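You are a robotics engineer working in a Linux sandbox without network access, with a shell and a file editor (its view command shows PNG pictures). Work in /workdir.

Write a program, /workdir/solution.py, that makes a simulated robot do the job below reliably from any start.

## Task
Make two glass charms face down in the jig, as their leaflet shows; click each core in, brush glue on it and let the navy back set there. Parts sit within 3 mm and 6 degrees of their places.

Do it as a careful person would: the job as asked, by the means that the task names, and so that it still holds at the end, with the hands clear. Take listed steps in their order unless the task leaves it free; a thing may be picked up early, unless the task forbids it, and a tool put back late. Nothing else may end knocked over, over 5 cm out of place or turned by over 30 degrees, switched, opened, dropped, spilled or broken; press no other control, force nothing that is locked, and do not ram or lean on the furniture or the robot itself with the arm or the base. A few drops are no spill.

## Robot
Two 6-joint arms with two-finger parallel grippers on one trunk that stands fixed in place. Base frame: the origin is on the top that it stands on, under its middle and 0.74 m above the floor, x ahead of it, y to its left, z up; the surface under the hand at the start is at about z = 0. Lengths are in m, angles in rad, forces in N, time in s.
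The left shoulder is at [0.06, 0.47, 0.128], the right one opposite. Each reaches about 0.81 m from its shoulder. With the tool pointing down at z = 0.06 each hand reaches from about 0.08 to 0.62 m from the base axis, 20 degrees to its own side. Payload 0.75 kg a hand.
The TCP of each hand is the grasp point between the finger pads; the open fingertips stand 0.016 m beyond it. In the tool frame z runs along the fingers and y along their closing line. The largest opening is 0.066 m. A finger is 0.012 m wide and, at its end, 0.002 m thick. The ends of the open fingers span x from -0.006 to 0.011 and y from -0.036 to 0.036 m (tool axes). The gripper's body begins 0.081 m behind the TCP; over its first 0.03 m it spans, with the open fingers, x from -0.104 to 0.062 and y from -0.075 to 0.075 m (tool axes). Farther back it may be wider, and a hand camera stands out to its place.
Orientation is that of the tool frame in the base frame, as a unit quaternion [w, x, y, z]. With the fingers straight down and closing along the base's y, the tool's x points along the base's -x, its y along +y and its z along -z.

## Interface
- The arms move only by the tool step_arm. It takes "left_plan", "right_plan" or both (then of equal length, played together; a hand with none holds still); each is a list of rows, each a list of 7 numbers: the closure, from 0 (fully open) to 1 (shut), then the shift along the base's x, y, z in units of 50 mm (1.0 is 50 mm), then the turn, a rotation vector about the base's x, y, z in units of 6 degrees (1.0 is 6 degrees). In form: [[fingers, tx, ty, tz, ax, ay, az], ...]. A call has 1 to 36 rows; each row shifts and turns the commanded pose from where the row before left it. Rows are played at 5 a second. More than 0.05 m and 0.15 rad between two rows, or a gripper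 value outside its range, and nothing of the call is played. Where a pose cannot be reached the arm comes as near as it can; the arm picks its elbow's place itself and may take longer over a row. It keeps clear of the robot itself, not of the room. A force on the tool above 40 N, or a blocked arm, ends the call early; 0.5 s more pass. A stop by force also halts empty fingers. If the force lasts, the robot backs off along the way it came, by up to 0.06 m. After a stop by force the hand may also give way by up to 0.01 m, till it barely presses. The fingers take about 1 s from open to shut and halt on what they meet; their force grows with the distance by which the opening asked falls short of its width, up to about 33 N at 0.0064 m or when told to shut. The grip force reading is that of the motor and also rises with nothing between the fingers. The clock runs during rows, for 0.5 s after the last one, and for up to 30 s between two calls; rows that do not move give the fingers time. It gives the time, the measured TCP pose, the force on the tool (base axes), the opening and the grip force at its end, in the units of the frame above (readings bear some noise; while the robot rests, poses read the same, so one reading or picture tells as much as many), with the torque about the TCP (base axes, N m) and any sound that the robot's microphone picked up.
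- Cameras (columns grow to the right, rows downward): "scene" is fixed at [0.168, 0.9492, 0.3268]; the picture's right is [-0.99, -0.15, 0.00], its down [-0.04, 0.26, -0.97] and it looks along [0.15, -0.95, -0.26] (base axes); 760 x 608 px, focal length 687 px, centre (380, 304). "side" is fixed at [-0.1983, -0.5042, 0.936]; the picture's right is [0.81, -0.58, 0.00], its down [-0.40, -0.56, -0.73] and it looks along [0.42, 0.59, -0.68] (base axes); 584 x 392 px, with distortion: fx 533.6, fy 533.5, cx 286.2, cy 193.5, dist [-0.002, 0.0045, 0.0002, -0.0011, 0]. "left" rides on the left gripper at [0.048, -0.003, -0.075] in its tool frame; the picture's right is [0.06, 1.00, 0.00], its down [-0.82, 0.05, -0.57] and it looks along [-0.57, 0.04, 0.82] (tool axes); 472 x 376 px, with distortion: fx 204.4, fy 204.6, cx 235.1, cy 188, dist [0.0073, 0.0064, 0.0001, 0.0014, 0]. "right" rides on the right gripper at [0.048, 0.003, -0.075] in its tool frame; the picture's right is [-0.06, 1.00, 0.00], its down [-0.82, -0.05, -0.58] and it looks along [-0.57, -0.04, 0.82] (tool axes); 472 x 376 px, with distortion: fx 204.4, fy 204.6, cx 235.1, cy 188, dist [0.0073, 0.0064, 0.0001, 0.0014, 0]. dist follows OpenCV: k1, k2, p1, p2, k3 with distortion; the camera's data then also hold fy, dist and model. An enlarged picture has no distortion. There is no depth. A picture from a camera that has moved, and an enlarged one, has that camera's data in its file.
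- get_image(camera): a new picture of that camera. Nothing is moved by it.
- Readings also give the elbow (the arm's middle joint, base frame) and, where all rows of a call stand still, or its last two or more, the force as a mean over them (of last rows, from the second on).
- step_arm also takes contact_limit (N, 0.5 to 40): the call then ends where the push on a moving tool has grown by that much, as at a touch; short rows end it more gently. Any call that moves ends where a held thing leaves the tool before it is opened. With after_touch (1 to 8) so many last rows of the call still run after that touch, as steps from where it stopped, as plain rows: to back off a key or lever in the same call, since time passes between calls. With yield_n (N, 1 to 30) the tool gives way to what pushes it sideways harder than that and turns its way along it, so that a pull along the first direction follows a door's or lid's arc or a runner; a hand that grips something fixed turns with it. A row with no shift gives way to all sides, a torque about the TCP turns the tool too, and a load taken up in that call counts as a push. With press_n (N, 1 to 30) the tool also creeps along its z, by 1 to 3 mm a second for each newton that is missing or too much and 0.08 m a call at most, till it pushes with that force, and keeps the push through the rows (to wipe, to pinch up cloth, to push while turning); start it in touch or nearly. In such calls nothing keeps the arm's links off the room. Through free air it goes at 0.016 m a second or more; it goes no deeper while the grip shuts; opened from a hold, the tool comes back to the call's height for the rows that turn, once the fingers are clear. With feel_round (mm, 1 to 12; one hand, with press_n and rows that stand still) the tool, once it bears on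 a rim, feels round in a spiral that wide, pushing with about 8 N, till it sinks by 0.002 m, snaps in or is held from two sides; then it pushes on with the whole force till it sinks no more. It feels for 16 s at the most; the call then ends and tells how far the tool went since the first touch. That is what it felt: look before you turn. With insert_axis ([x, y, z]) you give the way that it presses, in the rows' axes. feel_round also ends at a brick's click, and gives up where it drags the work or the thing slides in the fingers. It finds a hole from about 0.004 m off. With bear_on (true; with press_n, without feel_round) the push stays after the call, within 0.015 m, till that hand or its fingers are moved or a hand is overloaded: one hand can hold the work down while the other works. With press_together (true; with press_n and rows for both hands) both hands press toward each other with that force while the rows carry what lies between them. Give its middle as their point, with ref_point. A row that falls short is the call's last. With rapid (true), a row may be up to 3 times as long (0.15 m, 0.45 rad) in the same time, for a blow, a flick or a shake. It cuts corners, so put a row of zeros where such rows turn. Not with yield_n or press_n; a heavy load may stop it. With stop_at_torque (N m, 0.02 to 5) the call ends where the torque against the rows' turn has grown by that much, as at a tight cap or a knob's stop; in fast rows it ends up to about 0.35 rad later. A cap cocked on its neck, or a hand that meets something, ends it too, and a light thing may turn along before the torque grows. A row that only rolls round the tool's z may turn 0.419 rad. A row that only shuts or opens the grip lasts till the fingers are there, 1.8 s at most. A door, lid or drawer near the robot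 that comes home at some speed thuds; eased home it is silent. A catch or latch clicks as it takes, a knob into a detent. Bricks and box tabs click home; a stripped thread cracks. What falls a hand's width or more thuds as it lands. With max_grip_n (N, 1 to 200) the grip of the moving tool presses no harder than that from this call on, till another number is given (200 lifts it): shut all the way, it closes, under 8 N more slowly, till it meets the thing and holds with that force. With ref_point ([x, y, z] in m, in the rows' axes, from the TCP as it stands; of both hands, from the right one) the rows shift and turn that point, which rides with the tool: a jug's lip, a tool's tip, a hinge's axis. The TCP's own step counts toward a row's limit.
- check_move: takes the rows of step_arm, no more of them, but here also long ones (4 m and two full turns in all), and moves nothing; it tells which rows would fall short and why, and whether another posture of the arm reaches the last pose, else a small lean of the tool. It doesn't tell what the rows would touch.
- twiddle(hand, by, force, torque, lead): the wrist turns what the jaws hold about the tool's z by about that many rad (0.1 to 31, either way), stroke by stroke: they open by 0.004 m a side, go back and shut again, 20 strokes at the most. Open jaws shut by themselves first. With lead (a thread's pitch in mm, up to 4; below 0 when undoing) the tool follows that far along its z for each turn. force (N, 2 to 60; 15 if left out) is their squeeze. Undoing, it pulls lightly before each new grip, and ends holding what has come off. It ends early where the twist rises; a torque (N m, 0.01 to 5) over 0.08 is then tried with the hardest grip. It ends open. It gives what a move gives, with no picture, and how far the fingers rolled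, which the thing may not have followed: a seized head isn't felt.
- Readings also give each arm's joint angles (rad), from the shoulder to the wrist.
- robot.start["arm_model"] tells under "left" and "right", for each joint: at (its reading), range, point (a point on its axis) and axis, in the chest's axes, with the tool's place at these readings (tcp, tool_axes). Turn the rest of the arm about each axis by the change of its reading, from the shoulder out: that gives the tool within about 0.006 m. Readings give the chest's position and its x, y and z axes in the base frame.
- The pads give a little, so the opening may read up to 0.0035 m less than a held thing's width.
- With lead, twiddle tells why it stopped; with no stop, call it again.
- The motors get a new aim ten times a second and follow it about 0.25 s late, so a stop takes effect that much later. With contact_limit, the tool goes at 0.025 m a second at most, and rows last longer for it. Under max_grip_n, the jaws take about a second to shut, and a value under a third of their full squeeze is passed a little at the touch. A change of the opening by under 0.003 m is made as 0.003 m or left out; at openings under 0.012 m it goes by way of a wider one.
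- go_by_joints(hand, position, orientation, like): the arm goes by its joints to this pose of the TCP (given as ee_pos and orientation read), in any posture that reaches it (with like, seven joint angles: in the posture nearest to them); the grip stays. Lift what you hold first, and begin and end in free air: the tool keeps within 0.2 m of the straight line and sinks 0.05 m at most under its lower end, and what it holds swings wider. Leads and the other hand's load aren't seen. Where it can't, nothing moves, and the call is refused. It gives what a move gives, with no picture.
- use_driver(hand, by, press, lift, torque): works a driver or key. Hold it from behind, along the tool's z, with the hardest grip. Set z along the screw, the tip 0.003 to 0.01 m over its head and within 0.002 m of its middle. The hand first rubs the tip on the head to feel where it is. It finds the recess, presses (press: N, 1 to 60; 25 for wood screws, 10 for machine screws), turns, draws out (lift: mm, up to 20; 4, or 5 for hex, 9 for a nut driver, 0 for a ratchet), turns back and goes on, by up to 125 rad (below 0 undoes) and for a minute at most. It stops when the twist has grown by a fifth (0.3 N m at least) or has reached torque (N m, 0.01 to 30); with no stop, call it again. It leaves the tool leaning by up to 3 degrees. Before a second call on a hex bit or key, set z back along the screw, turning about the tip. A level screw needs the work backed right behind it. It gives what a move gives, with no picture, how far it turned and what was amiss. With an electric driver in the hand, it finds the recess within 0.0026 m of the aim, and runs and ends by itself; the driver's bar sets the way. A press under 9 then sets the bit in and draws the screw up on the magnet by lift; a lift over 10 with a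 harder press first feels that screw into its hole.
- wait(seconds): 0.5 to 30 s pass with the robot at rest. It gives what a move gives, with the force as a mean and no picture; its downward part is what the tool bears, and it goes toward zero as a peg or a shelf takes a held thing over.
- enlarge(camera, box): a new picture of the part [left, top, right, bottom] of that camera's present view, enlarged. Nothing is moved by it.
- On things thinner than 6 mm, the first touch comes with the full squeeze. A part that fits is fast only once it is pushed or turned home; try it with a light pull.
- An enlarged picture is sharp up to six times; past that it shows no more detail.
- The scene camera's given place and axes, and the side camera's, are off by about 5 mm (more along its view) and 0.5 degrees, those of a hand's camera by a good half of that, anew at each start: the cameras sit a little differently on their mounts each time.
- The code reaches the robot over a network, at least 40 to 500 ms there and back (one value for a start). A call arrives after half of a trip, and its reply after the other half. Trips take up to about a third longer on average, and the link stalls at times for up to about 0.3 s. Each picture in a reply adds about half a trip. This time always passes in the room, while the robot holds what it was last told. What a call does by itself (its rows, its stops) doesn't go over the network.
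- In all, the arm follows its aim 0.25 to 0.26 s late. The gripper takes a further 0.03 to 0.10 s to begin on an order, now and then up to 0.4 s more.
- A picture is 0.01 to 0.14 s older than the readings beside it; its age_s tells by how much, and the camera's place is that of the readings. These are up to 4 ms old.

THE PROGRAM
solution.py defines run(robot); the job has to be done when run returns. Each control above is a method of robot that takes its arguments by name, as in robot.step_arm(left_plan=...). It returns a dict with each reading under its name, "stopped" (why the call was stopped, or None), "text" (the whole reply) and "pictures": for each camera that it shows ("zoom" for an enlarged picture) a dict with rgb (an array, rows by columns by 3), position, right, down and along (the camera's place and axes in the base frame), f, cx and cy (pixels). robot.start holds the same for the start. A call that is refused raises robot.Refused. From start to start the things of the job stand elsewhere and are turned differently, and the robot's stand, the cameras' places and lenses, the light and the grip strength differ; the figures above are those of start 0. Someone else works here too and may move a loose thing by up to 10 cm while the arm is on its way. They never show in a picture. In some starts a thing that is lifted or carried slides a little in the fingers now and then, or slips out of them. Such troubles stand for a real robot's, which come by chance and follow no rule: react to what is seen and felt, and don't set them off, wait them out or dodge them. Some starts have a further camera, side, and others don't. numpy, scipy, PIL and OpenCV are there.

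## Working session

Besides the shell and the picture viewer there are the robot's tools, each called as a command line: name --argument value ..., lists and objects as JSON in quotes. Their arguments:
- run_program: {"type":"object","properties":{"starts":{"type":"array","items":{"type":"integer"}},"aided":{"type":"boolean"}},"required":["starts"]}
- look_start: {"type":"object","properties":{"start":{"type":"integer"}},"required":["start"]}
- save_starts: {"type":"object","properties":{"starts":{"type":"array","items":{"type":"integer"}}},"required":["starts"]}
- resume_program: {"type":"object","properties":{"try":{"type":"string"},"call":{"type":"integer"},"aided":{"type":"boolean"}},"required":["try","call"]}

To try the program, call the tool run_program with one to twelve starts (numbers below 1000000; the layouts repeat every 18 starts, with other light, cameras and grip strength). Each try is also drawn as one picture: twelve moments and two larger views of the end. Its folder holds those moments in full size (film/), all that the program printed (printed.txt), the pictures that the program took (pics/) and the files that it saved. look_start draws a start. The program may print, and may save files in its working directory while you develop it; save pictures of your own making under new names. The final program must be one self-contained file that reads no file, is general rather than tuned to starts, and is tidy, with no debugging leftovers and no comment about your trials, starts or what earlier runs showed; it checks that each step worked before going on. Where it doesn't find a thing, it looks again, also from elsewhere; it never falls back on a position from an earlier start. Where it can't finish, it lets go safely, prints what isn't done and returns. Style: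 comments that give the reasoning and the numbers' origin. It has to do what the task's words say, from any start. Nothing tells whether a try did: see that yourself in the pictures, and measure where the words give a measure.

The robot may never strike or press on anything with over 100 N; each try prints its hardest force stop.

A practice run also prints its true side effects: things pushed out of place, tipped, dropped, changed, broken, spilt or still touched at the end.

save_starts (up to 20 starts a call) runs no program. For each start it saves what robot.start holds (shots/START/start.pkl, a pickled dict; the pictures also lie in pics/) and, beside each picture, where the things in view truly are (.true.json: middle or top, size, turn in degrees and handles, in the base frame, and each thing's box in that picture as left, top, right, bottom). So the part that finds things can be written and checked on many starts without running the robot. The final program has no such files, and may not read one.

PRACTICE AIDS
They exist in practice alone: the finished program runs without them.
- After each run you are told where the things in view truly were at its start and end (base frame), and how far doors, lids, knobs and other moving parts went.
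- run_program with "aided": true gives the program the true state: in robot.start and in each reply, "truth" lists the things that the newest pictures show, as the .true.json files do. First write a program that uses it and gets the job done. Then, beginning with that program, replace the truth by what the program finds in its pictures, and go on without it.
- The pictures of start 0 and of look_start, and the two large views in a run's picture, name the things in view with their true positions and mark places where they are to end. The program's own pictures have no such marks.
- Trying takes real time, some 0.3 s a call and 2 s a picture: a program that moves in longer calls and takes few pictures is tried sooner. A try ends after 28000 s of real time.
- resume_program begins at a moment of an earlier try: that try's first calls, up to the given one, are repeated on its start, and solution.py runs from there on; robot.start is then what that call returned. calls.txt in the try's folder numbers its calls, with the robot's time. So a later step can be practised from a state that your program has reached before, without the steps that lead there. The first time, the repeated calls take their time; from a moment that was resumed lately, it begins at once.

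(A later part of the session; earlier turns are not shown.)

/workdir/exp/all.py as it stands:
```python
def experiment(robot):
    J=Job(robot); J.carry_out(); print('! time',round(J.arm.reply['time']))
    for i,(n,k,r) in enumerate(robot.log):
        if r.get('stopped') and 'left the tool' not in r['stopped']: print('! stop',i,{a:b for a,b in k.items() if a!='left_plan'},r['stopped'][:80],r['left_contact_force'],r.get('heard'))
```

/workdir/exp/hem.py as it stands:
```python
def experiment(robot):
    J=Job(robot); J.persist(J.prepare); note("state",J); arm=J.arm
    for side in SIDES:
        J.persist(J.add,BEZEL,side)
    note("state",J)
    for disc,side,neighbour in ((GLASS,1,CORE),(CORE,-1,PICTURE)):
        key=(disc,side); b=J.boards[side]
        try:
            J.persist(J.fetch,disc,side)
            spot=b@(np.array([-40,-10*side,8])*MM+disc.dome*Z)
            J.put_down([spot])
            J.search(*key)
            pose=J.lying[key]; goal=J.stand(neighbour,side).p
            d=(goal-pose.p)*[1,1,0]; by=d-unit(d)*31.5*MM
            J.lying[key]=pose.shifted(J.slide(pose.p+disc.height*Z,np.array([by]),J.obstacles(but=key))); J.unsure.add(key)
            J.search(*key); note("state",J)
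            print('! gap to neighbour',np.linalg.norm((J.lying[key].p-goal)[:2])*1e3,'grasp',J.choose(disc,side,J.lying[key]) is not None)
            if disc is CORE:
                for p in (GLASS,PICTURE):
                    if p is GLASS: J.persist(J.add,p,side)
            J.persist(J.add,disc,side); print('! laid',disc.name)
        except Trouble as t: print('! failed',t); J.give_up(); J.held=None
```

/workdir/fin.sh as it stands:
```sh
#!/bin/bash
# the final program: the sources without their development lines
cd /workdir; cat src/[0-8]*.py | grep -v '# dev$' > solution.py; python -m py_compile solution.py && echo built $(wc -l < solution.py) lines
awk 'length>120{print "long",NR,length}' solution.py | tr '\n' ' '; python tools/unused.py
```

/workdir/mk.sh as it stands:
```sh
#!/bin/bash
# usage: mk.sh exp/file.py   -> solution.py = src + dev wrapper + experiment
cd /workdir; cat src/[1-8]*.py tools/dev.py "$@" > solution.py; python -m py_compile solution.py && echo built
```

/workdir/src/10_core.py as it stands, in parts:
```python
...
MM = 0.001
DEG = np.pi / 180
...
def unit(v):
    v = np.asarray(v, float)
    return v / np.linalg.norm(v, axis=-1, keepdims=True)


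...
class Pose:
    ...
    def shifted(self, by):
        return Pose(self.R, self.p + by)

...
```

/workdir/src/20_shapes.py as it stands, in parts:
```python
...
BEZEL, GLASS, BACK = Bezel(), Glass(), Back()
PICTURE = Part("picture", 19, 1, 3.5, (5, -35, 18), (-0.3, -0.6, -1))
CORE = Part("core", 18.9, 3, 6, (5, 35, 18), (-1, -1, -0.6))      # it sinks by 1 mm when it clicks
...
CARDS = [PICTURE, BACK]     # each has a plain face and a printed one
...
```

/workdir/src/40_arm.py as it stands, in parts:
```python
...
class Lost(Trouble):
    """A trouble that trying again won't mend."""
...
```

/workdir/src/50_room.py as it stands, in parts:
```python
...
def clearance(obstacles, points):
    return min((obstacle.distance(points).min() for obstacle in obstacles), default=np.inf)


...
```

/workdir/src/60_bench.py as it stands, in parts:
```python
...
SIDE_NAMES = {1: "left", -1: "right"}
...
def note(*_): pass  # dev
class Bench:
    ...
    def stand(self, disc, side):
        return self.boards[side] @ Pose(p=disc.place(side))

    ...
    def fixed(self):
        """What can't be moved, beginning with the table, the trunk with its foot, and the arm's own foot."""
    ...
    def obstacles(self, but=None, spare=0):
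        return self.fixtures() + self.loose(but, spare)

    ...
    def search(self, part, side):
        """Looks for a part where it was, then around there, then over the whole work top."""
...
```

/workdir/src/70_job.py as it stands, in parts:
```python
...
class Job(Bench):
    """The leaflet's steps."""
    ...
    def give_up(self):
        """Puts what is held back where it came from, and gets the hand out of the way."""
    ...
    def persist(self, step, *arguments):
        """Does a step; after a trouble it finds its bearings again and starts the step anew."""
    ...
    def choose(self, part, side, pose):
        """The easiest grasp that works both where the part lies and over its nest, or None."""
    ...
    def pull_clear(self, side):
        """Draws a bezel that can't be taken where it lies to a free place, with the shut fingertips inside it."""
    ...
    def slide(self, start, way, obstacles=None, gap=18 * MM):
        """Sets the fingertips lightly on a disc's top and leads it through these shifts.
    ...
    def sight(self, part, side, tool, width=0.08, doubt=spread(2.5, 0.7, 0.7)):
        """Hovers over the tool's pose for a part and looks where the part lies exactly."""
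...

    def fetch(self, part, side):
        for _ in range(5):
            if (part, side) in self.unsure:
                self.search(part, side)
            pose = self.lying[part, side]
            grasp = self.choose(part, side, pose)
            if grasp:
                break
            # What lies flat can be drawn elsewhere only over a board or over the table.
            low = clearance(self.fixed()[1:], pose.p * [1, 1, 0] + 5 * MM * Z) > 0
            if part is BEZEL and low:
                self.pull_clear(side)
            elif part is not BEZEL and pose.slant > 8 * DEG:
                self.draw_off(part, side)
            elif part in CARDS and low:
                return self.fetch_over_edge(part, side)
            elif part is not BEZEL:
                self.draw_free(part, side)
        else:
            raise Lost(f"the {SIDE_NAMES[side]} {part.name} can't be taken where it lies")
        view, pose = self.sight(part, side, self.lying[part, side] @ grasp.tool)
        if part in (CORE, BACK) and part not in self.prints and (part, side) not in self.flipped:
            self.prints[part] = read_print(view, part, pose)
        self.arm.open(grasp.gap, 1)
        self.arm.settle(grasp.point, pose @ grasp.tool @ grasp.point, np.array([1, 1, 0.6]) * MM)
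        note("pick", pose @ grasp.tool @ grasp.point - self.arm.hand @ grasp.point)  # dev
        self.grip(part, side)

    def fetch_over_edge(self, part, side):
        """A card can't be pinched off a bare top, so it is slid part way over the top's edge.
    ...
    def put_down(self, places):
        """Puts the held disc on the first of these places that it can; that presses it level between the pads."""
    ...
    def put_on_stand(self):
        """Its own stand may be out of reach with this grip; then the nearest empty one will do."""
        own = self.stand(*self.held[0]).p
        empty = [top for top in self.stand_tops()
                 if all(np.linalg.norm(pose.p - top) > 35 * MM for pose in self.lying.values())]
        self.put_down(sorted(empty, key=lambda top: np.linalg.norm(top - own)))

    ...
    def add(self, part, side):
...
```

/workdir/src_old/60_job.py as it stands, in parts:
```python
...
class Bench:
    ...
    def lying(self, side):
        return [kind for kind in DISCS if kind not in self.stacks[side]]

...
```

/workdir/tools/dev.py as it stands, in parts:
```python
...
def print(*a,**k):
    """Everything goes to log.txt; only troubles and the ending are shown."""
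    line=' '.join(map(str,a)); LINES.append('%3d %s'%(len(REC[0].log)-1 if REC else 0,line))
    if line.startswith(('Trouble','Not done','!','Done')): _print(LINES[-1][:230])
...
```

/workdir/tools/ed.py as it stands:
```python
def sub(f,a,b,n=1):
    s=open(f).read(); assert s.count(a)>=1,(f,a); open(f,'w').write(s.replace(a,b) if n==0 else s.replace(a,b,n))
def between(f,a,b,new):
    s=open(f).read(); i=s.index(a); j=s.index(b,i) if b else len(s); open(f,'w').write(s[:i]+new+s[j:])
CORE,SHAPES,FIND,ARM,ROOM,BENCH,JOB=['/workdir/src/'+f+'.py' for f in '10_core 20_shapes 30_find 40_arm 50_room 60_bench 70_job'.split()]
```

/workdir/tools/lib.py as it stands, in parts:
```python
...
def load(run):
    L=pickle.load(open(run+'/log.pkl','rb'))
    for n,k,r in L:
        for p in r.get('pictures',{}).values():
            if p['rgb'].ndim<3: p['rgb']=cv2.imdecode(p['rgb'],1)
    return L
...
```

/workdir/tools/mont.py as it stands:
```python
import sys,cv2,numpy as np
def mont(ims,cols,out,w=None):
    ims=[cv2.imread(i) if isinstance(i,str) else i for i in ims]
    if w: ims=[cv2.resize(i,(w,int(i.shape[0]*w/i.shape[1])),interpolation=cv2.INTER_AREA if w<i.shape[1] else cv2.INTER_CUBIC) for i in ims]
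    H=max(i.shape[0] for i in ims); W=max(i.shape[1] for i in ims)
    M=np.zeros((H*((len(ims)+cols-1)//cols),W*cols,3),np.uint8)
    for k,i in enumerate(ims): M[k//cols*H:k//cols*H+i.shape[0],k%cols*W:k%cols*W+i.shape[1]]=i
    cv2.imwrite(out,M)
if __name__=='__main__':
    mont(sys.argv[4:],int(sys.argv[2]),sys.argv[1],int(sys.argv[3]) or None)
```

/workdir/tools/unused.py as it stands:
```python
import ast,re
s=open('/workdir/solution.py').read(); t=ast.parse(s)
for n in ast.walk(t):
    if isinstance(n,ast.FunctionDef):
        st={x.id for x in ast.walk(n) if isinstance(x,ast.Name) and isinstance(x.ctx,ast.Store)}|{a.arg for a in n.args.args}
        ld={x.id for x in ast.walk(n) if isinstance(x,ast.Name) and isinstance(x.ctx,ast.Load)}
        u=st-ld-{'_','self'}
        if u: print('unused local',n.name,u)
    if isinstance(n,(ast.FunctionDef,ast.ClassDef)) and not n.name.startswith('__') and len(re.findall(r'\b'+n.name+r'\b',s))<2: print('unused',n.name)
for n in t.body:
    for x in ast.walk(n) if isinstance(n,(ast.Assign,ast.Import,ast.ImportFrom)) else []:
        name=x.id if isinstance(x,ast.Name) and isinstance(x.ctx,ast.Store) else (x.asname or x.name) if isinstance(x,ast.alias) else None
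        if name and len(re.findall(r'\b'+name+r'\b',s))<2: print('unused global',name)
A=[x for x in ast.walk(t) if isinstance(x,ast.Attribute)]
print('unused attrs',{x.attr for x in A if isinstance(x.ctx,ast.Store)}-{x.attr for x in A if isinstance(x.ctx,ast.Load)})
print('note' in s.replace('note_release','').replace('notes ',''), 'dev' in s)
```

run_program --starts '[1,2,7]' --aided true

```text
start 1: the program ran to its end; ended at 674 s after 237 calls; force stops 0; side effects: none; picture: runs/094_start1/film.png
truly, at the start (base frame, m): brass bezel middle [0.409, 0.14, 0.004], turned -16.0 degrees; glass cabochon middle [0.272, 0.449, 0.018], turned -118.0 degrees; picture disc middle [0.31, 0.35, 0.019], turned -118.0 degrees; navy card back middle [0.374, 0.316, 0.019], turned -118.0 degrees; brass bezel middle [0.167, -0.104, 0.004], turned -29.0 degrees; glass cabochon middle [0.283, -0.077, 0.018], turned -89.0 degrees; picture disc middle [0.361, -0.005, 0.019], turned -89.0 degrees; navy card back middle [0.433, -0.004, 0.019], turned -89.0 degrees; inked core middle [0.343, 0.411, 0.02], turned -118.0 degrees; inked core middle [0.363, -0.075, 0.02], turned -89.0 degrees; album page middle [0.375, -0.463, 0.017], turned -90.0 degrees; album page middle [0.375, -0.551, 0.017], turned -90.0 degrees; album front cover middle [0.375, -0.375, 0.018], turned -90.0 degrees; album leaflet middle [0.559, -0.375, 0.133], turned -90.0 degrees; page board middle [0.375, -0.375, 0.008], turned -90.0 degrees; left layer board middle [0.322, 0.383, 0.009], turned -118.0 degrees
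truly, at the end (base frame, m): brass bezel middle [0.295, 0.199, 0.024], turned -92.0 degrees; glass cabochon middle [0.285, 0.199, 0.02], turned -90.0 degrees; picture disc middle [0.31, 0.349, 0.019], turned -118.0 degrees; navy card back middle [0.374, 0.316, 0.019], turned -118.0 degrees; brass bezel middle [0.294, 0.119, 0.024], turned -91.0 degrees; glass cabochon middle [0.283, -0.077, 0.018], turned -89.0 degrees; picture disc middle [0.361, -0.005, 0.019], turned -89.0 degrees; navy card back middle [0.433, -0.004, 0.019], turned -89.0 degrees; inked core middle [0.343, 0.411, 0.02], turned -118.0 degrees; inked core middle [0.363, -0.075, 0.02], turned -89.0 degrees; brush glue middle [0.428, -0.074, 0.068], turned -89.0 degrees; right layer board middle [0.357, -0.04, 0.022], turned -89.0 degrees; album page middle [0.375, -0.463, 0.017], turned -90.0 degrees; album page middle [0.375, -0.199, 0.017], turned -90.0 degrees; album page middle [0.375, -0.551, 0.017], turned -90.0 degrees; album front cover middle [0.375, -0.375, 0.018], turned -90.0 degrees
147 ! gap to neighbour 32.23927182130349 grasp False
214 ! laid glass
232 ! failed the core can't be put down

start 2: the program ran to its end; ended at 546 s after 227 calls; force stops 0; side effects: none; picture: runs/094_start2/film.png
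truly, at the start (base frame, m): brass bezel middle [0.177, 0.315, 0.006], turned 99.0 degrees; glass cabochon middle [0.215, 0.418, 0.018], turned -83.0 degrees; picture disc middle [0.304, 0.359, 0.019], turned -83.0 degrees; navy card back middle [0.375, 0.368, 0.019], turned -83.0 degrees; brass bezel middle [0.2, 0.001, 0.004], turned 162.0 degrees; glass cabochon middle [0.304, -0.028, 0.018], turned -93.0 degrees; picture disc middle [0.387, 0.038, 0.019], turned -93.0 degrees; navy card back middle [0.459, 0.035, 0.019], turned -93.0 degrees; inked core middle [0.295, 0.428, 0.02], turned -83.0 degrees; inked core middle [0.384, -0.032, 0.02], turned -93.0 degrees; album page middle [0.425, -0.501, 0.017], turned -90.0 degrees; album page middle [0.425, -0.413, 0.017], turned -90.0 degrees; nut board middle [0.295, -0.475, 0.004], turned -90.0 degrees; album front cover middle [0.425, -0.325, 0.018], turned -90.0 degrees; page board middle [0.425, -0.325, 0.008], turned -90.0 degrees; sample charm middle [0.368, 0.438, 0.014], turned -83.0 degrees
truly, at the end (base frame, m): brass bezel middle [0.345, 0.25, 0.024], turned -88.0 degrees; glass cabochon middle [0.335, 0.25, 0.02], turned -90.0 degrees; picture disc middle [0.304, 0.359, 0.019], turned -83.0 degrees; navy card back middle [0.375, 0.368, 0.019], turned -83.0 degrees; brass bezel middle [0.345, 0.169, 0.024], turned -90.0 degrees; glass cabochon middle [0.304, -0.028, 0.018], turned -93.0 degrees; picture disc middle [0.387, 0.038, 0.019], turned -93.0 degrees; navy card back middle [0.459, 0.035, 0.019], turned -93.0 degrees; inked core middle [0.296, 0.43, 0.02], turned -83.0 degrees; inked core middle [0.385, -0.031, 0.02], turned -92.0 degrees; brush glue middle [0.449, -0.035, 0.068],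 turned -93.0 degrees; right layer board middle [0.38, 0.003, 0.022], turned -93.0 degrees; album page middle [0.425, -0.149, 0.017], turned -90.0 degrees; album page middle [0.425, -0.501, 0.017], turned -90.0 degrees; album page middle [0.425, -0.413, 0.017], turned -90.0 degrees; spine strap middle [0.285, -0.149, 0.021], turned -90.0 degrees
 82 Trouble: the right bezel isn't where it was.
168 ! gap to neighbour 31.912681859176338 grasp False
209 ! laid glass
222 ! failed the core can't be put down

start 7: the program ran to its end; ended at 679 s after 280 calls; force stops 0; side effects: none; picture: runs/094_start7/film.png
truly, at the start (base frame, m): brass bezel middle [0.403, 0.253, 0.004], turned -39.0 degrees; glass cabochon middle [0.202, 0.436, 0.018], turned -87.0 degrees; picture disc middle [0.285, 0.37, 0.019], turned -87.0 degrees; navy card back middle [0.357, 0.373, 0.019], turned -87.0 degrees; brass bezel middle [0.284, -0.033, 0.012], turned 48.0 degrees; glass cabochon middle [0.194, -0.042, 0.018], turned -109.0 degrees; picture disc middle [0.292, -0.002, 0.019], turned -109.0 degrees; navy card back middle [0.361, -0.026, 0.019], turned -109.0 degrees; inked core middle [0.282, 0.44, 0.02], turned -87.0 degrees; inked core middle [0.27, -0.068, 0.02], turned -109.0 degrees; brush glue middle [0.331, -0.089, 0.068], turned -109.0 degrees; right layer board middle [0.276, -0.034, 0.022], turned -109.0 degrees; sample charm middle [0.355, 0.443, 0.014], turned -87.0 degrees; left layer board middle [0.278, 0.405, 0.009], turned -87.0 degrees; spine strap middle [0.235, -0.199, 0.021], turned -90.0 degrees; album page middle [0.375, -0.199, 0.017], turned -90.0 degrees
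truly, at the end (base frame, m): brass bezel middle [0.295, 0.2, 0.024], turned -89.0 degrees; glass cabochon middle [0.286, 0.2, 0.02], turned -87.0 degrees; picture disc middle [0.285, 0.37, 0.019], turned -87.0 degrees; navy card back middle [0.357, 0.373, 0.019], turned -87.0 degrees; brass bezel middle [0.294, 0.12, 0.024], turned -87.0 degrees; glass cabochon middle [0.194, -0.043, 0.018], turned -109.0 degrees; picture disc middle [0.292, -0.002, 0.019], turned -109.0 degrees; navy card back middle [0.361, -0.026, 0.019], turned -109.0 degrees; inked core middle [0.283, 0.441, 0.02], turned -87.0 degrees; inked core middle [0.27, -0.069, 0.02], turned -109.0 degrees; brush glue middle [0.331, -0.09, 0.068], turned -109.0 degrees; right layer board middle [0.276, -0.034, 0.022], turned -109.0 degrees; spine strap middle [0.235, -0.199, 0.021], turned -90.0 degrees; album page middle [0.375, -0.199, 0.017], turned -90.0 degrees; trim board middle [0.235, -0.225, 0.008], turned -90.0 degrees; flower medallion middle [0.235, -0.249, 0.02], turned -90.0 degrees
166 ! gap to neighbour 31.647480650776544 grasp False
265 ! laid glass
275 ! failed the core can't be put down
```

```bash
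cd /workdir && for s in 1 7; do awk '/gap to neighbour/{f=1} /laid glass/{f=0} f' runs/094_start$s/log.txt | grep -v "slid \|back by\|nest\|inspect\|  tab" | cut -c1-130; echo; done
sed -i 's/spot=b@(np.array(\[-40,-10\*side,8\])\*MM+disc.dome\*Z)/spot=b@(np.array([-40,-10*side,11])*MM)/; s/for disc,side,neighbour in ((GLASS,1,CORE),(CORE,-1,PICTURE)):/for disc,side,neighbour in ((CORE,1,PICTURE),(CORE,-1,GLASS)):/' exp/hem.py
cat > exp/hem2.py <<'EOF'
def experiment(robot):
    J=Job(robot); J.persist(J.prepare); note("state",J); arm=J.arm
    for disc,side,neighbour in ((CORE,1,PICTURE),(CORE,-1,GLASS)):
        key=(disc,side); b=J.boards[side]
        try:
            J.persist(J.fetch,disc,side)
            spot=b@(np.array([-40,-10*side,11])*MM)
            J.put_down([spot])
            J.search(*key)
            pose=J.lying[key]; goal=J.stand(neighbour,side).p
            d=(goal-pose.p)*[1,1,0]; by=d-unit(d)*(31.5 if neighbour is PICTURE else 35.5)*MM
            J.lying[key]=pose.shifted(J.slide(pose.p+disc.height*Z,np.array([by]),J.obstacles(but=key))); J.unsure.add(key)
            J.search(*key); note("state",J)
            print('! gap to neighbour',np.linalg.norm((J.lying[key].p-goal)[:2])*1e3,'grasp',J.choose(disc,side,J.lying[key]) is not None)
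            J.persist(J.fetch_right_side_up,disc,side); J.put_on_stand(); print('! back on stand',disc.name)
        except Trouble as t: print('! failed',t); J.give_up(); J.held=None
EOF
./mk.sh exp/hem2.py
```

```text
147 ! gap to neighbour 32.23927182130349 grasp False
156   slide from [ 1.71 -0.02 -5.7 ] by [-17.23  -5.2    0.  ]
166   examine glass [295.73 395.01  14.56] 1 0.97 
170 glass 1 [-0.07 -0.01  0.07] 0.76 yaw -29 lean 0
175    pick [-0.2  -0.51  0.61]
190   examine glass [-46.34 233.79   6.2 ] 0 0.97 
194 glass 1 [0.18 0.25 0.21] 0.87 yaw -96 lean 0
198    pick [-0.53 -0.08 -0.08]
204    held [0.18 0.1  0.86] 1.9 0.97
209    lay [ -0.11   0.38 -10.7 ]
214    in bezel 0.85 0.85
214    disc at [-0.06 -0.06  0.  ] 0

166 ! gap to neighbour 31.647480650776544 grasp False
176   slide from [ 0.11  0.14 -6.11] by [-24.99  -0.76   0.  ]
185   examine glass [223.54 413.4    4.26] 15 0.12 flipped
197 board 1 [ 0.52 -0.08 -0.  ] 0
197 board -1 [ 0.18 -0.07 -0.  ] 0
199   ring [251.15 414.95  20.  ] 0.89
203   examine glass [252.15 414.78  14.15] 1 0.91 
210   slide from [ 0.09 -0.42 -4.15] by [-12.99  -7.5    0.  ]
220   examine glass [239.61 407.4   14.09] 0 0.99 
224 glass 1 [-0.28 -0.36  0.28] 0.77 yaw -6 lean 0
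228    pick [ 0.39  0.11 -0.06]
243   examine glass [-50.43 236.44   6.49] 1 0.94 
246 glass 1 [ 0.25 -0.01 -0.3 ] 0.83 yaw -152 lean 0
249    pick [-0.05  0.53  0.25]
255    held [ 0.11 -0.06  0.43] 2.0 0.95
260    lay [  0.17   0.12 -10.92]
265    in bezel 0.84 0.84
265    disc at [ 0.38 -0.2   0.  ] 0

built
```

run_program --starts '[1,7]' --aided true

```text
start 1: the program ran to its end; ended at 303 s after 124 calls; force stops 0; side effects: none; picture: runs/095_start1/film.png
truly, at the start (base frame, m): brass bezel middle [0.409, 0.14, 0.004], turned -16.0 degrees; glass cabochon middle [0.272, 0.449, 0.018], turned -118.0 degrees; picture disc middle [0.31, 0.35, 0.019], turned -118.0 degrees; navy card back middle [0.374, 0.316, 0.019], turned -118.0 degrees; brass bezel middle [0.167, -0.104, 0.004], turned -29.0 degrees; glass cabochon middle [0.283, -0.077, 0.018], turned -89.0 degrees; picture disc middle [0.361, -0.005, 0.019], turned -89.0 degrees; navy card back middle [0.433, -0.004, 0.019], turned -89.0 degrees; inked core middle [0.343, 0.411, 0.02], turned -118.0 degrees; inked core middle [0.363, -0.075, 0.02], turned -89.0 degrees; album page middle [0.375, -0.463, 0.017], turned -90.0 degrees; album page middle [0.375, -0.551, 0.017], turned -90.0 degrees; album front cover middle [0.375, -0.375, 0.018], turned -90.0 degrees; album leaflet middle [0.559, -0.375, 0.133], turned -90.0 degrees; page board middle [0.375, -0.375, 0.008], turned -90.0 degrees; left layer board middle [0.322, 0.383, 0.009], turned -118.0 degrees
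truly, at the end (base frame, m): brass bezel middle [0.409, 0.14, 0.004], turned -16.0 degrees; glass cabochon middle [0.272, 0.449, 0.018], turned -118.0 degrees; picture disc middle [0.31, 0.35, 0.019], turned -118.0 degrees; navy card back middle [0.374, 0.316, 0.019], turned -118.0 degrees; brass bezel middle [0.167, -0.104, 0.004], turned -29.0 degrees; glass cabochon middle [0.283, -0.077, 0.018], turned -89.0 degrees; picture disc middle [0.345, 0.0, 0.016], turned -117.0 degrees; navy card back middle [0.433, -0.004, 0.019], turned -89.0 degrees; inked core middle [0.343, 0.413, 0.02], turned -118.0 degrees; inked core middle [0.333, 0.009, 0.015], turned -104.0 degrees; brush glue middle [0.428, -0.074, 0.068], turned -89.0 degrees; right layer board middle [0.357, -0.041, 0.022], turned -89.0 degrees; album page middle [0.375, -0.463, 0.017], turned -90.0 degrees; album page middle [0.375, -0.199, 0.017], turned -90.0 degrees; album page middle [0.375, -0.551, 0.017], turned -90.0 degrees; spine strap middle [0.235, -0.199, 0.021], turned -90.0 degrees
 47 ! failed the core can't be put down
 91 ! gap to neighbour 34.80661248543218 grasp False
118 ! failed the held thing has left the fingers

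start 7: the program ran to its end; ended at 165 s after 72 calls; force stops 0; side effects: none; picture: runs/095_start7/film.png
truly, at the start (base frame, m): brass bezel middle [0.403, 0.253, 0.004], turned -39.0 degrees; glass cabochon middle [0.202, 0.436, 0.018], turned -87.0 degrees; picture disc middle [0.285, 0.37, 0.019], turned -87.0 degrees; navy card back middle [0.357, 0.373, 0.019], turned -87.0 degrees; brass bezel middle [0.284, -0.033, 0.012], turned 48.0 degrees; glass cabochon middle [0.194, -0.042, 0.018], turned -109.0 degrees; picture disc middle [0.292, -0.002, 0.019], turned -109.0 degrees; navy card back middle [0.361, -0.026, 0.019], turned -109.0 degrees; inked core middle [0.282, 0.44, 0.02], turned -87.0 degrees; inked core middle [0.27, -0.068, 0.02], turned -109.0 degrees; brush glue middle [0.331, -0.089, 0.068], turned -109.0 degrees; right layer board middle [0.276, -0.034, 0.022], turned -109.0 degrees; sample charm middle [0.355, 0.443, 0.014], turned -87.0 degrees; left layer board middle [0.278, 0.405, 0.009], turned -87.0 degrees; spine strap middle [0.235, -0.199, 0.021], turned -90.0 degrees; album page middle [0.375, -0.199, 0.017], turned -90.0 degrees
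truly, at the end (base frame, m): brass bezel middle [0.403, 0.253, 0.004], turned -39.0 degrees; glass cabochon middle [0.202, 0.436, 0.018], turned -87.0 degrees; picture disc middle [0.285, 0.37, 0.019], turned -87.0 degrees; navy card back middle [0.357, 0.373, 0.019], turned -87.0 degrees; brass bezel middle [0.284, -0.033, 0.012], turned 48.0 degrees; glass cabochon middle [0.194, -0.042, 0.018], turned -109.0 degrees; picture disc middle [0.292, -0.002, 0.019], turned -109.0 degrees; navy card back middle [0.361, -0.026, 0.019], turned -109.0 degrees; inked core middle [0.246, 0.393, 0.01], turned -68.0 degrees; inked core middle [0.27, -0.07, 0.02], turned -108.0 degrees; brush glue middle [0.331, -0.089, 0.068], turned -109.0 degrees; right layer board middle [0.276, -0.034, 0.022], turned -109.0 degrees; spine strap middle [0.235, -0.199, 0.021], turned -90.0 degrees; album page middle [0.375, -0.199, 0.017], turned -90.0 degrees; trim board middle [0.235, -0.225, 0.008], turned -90.0 degrees; flower medallion middle [0.235, -0.249, 0.02], turned -90.0 degrees
 51 ! failed the held thing has left the fingers
 67 ! failed the core can't be put down
```

```bash
cd /workdir && awk 'NR>3' runs/095_start1/log.txt | grep -v "slid \|back by" | cut -c1-130 | tail -22; echo; tail -8 runs/095_start7/log.txt | cut -c1-130; cat tools/see.py | head -30
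```

```text
 47 ! failed the core can't be put down
 57 core -1 [0.3  0.46 0.92] 1.0 yaw -62 lean 20
 60    pick [ 0.32  0.15 -0.53]
 75   examine core [313.9  -32.45  10.06] 4 1.0 
 75   print 0.84 0
 81   slide from [-0.3  -1.   -3.78] by [-12.87 -17.3    0.  ]
 91   examine core [302.3  -51.3    9.97] 4 1.0 
 91   print 0.64 1
 91 ! gap to neighbour 34.80661248543218 grasp False
 98   slide from [ 1.   -2.31 -3.94] by [ 7.5  12.99  0.  ]
109   examine core [311.74 -38.3   10.1 ] 4 1.0 
109   print 0.8 -1
112 core -1 [ 0.33 -0.56  0.07] 0.99 yaw -82 lean 8
115    pick [-0.47 -0.18 -0.08]
118 ! failed the held thing has left the fingers

 39 cal [  1.06   0.3   -1.47   4.76   0.12  -2.75   4.83   0.46  18.78  14.5  -44.5    2.39  -5.72 -16.05  -9.87  -6.8   -0.41  -
 43 core 1 [-0.27 -0.17  1.27] 0.97 yaw -43 lean 0
 47    pick [-0.04  0.44  0.61]
 51 ! failed the held thing has left the fingers
 62 core -1 [0.15 0.06 1.22] 0.97 yaw -82 lean 20
 65    pick [-0.25  0.51 -0.21]
 67 ! failed the core can't be put down
from lib import *
# usage: see.py run [cols] [slice or call numbers]  : noted pictures with overlays
run=sys.argv[1]; cols=int(sys.argv[2]) if len(sys.argv)>2 else 5
log=load('runs/'+run); N={n[0]:n for n in notes('runs/'+run)}; ims=[]
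I=[i for i,(n,k,r) in enumerate(log) if i and r.get('pictures') and i in N]
if len(sys.argv)>3: I=eval('I['+sys.argv[3]+']') if ':' in sys.argv[3] else [int(i) for i in sys.argv[3].split(',') if log[int(i)][2].get('pictures')]
w=min(944,1760//cols)
for i in I:
    im=list(log[i][2]['pictures'].values())[0]['rgb'][:,:,::-1]; k=w/im.shape[1]; im=cv2.resize(im,None,fx=k,fy=k,interpolation=cv2.INTER_AREA if k<1 else cv2.INTER_CUBIC); n=N.get(i,(i,''))
    if n[1]=='fits':
        for uv,ok in n[2]:
            for u,o in list(zip((uv+.5)*k-.5,ok))[::1 if k>1 else 2]: cv2.circle(im,tuple((u*16).round().astype(int).tolist()),14,(255,0,255) if o else (255,255,0),-1,cv2.LINE_AA,4)
    cv2.putText(im,f'{i} {n[1] if n[1]!="fits" else ""}',(5,22),0,.7,(0,0,255),2); ims.append(im)
mont(ims,cols,'view/a.png')
```

```bash
cd /workdir && cat > tools/t1.py <<'EOF'
from lib import *
for run,a,b in (('095_start1',112,120),('095_start7',47,53)):
    log=load('runs/'+run)
    for i in range(a,b):
        n,k,r=log[i]
        if 'left_ee_pos' in r: print(i,n,len(k.get('left_plan',[])),np.round(np.array(r['left_ee_pos'])*1e3),r['left_finger_gap'],r['left_contact_force'],r['left_gripper_force'],r.get('stopped'),r.get('heard'))
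EOF
python tools/t1.py
```

```text
113 step_arm 1 [317. -41.  66.] 0.0458 [5.4, -8.2, 3.8] 0.0 None None
114 step_arm 20 [316. -42.  42.] 0.0458 [-5.2, 8.8, 0.9] 0.0 None None
115 step_arm 20 [316. -41.  26.] 0.0458 [1.1, -0.5, 3.0] 0.0 None None
116 step_arm 1 [317. -42.  26.] 0.0372 [5.8, -9.8, 9.5] 3.5 None None
117 step_arm 8 [315. -43.  62.] 0.0372 [-1.1, 1.3, -7.4] 3.4 None None
118 step_arm 17 [386.  58. 101.] 0.0137 [3.7, -3.7, 1.4] 0.0 stopped in row 5 (left hand): the held thing left the tool; the commanded pose is now the measured one None
119 step_arm 4 [320. -39.  76.] 0.0 [-10.8, 18.6, -2.5] 12.2 None None
47 step_arm 20 [285. 437.  34.] 0.051 [0.5, 0.1, 5.3] 0.0 None None
48 step_arm 1 [284. 437.  34.] 0.0371 [1.2, 0.6, 5.1] 5.7 None None
49 step_arm 8 [285. 437.  70.] 0.0371 [0.8, -0.8, -7.9] 5.4 None None
50 step_arm 3 [249. 392.  89.] 0.0371 [8.6, -3.0, -0.9] 5.6 None None
51 step_arm 1 [244. 391.  86.] 0.0167 [1.5, -1.8, 1.9] 0.1 stopped in row 1 (left hand): the held thing left the tool; the commanded pose is now the measured one None
52 step_arm 3 [281. 437.  78.] 0.0 [-8.5, 0.1, -1.3] 3.3 None None
```

View /workdir/runs/095_start1/film.png

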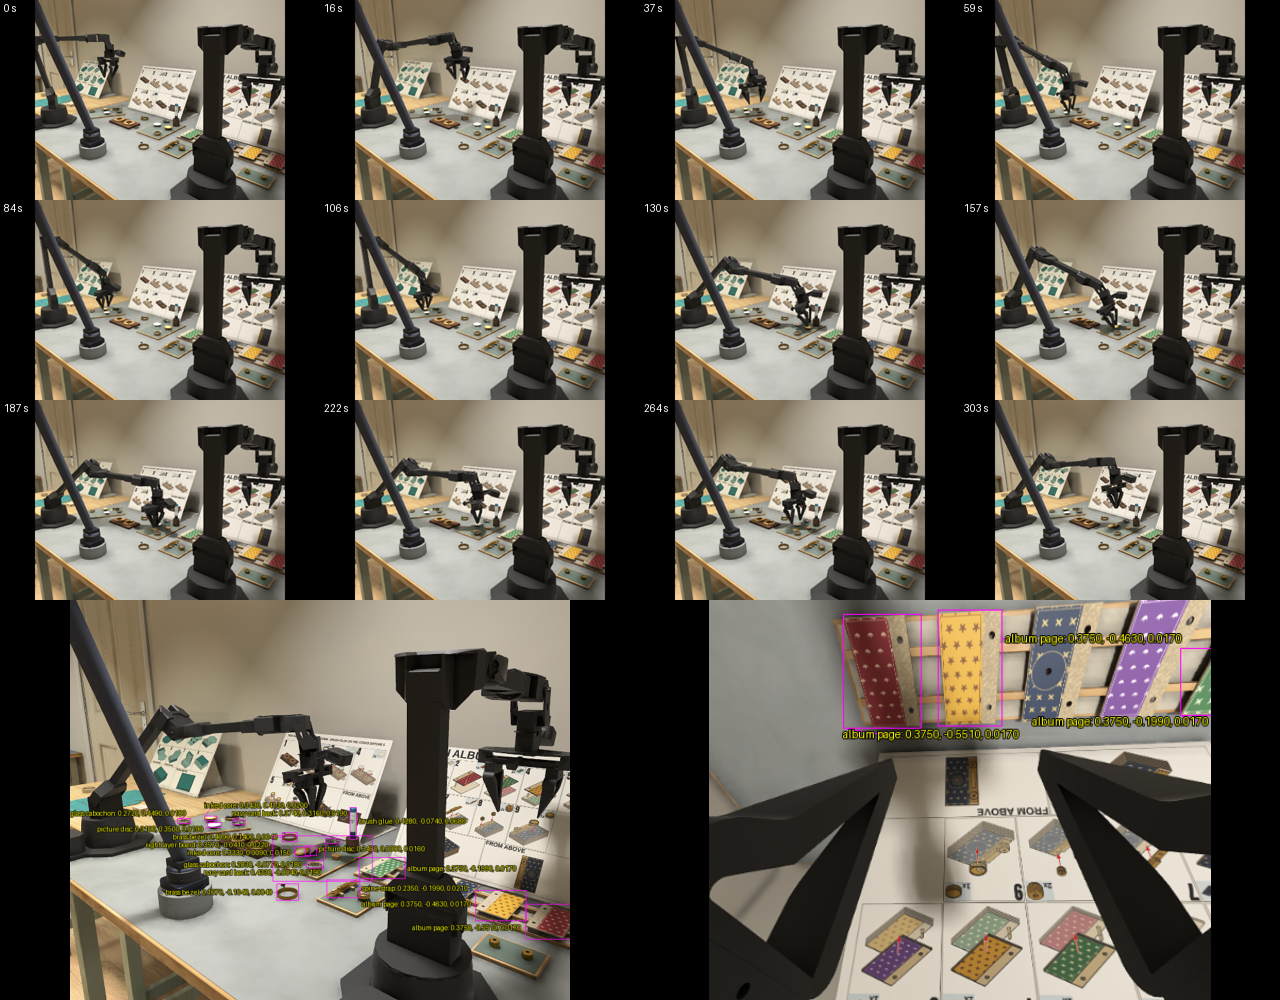

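```bash
cd /workdir && cat > tools/e3.py <<'EOF'
from ed import *
between(JOB,'    def fetch(self, part, side):','        view, pose = self.sight(part, side, self.lying[part, side] @ grasp.tool)','''    def make_room(self, part, side):
        """Finds a part and moves it till it can be taken. Returns the grasp, or None for a card on a bare top."""
        for _ in range(5):
            if (part, side) in self.unsure:
                self.search(part, side)
            pose = self.lying[part, side]
            grasp = self.choose(part, side, pose)
            # A bezel or a card can be drawn far only over a board or over the table.
            low = clearance(self.fixed()[1:], pose.p * [1, 1, 0] + 5 * MM * Z) > 0
            if grasp or part in CARDS and low and pose.slant <= 8 * DEG:
                return grasp
            if part is not BEZEL:
                (self.draw_off if pose.slant > 8 * DEG else self.draw_free)(part, side)
            elif low:
                self.pull_clear(side)
        raise Lost(f"the {SIDE_NAMES[side]} {part.name} can't be taken where it lies")

    def fetch(self, part, side):
        grasp = self.make_room(part, side)
        if grasp is None:
            return self.fetch_over_edge(part, side)
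''')
sub(JOB,'''            if (part, side) in self.unsure:
                self.search(part, side)
            if self.spun and''','''            self.make_room(part, side)
            if self.spun and''')
EOF
python tools/e3.py; ./fin.sh; ./mk.sh exp/all.py
```

```text
built 2326 lines
unused local board_outline {'eye'}
unused local rim_outline {'eye'}
unused local outline {'eye'}
unused attrs set()
False False
built
```

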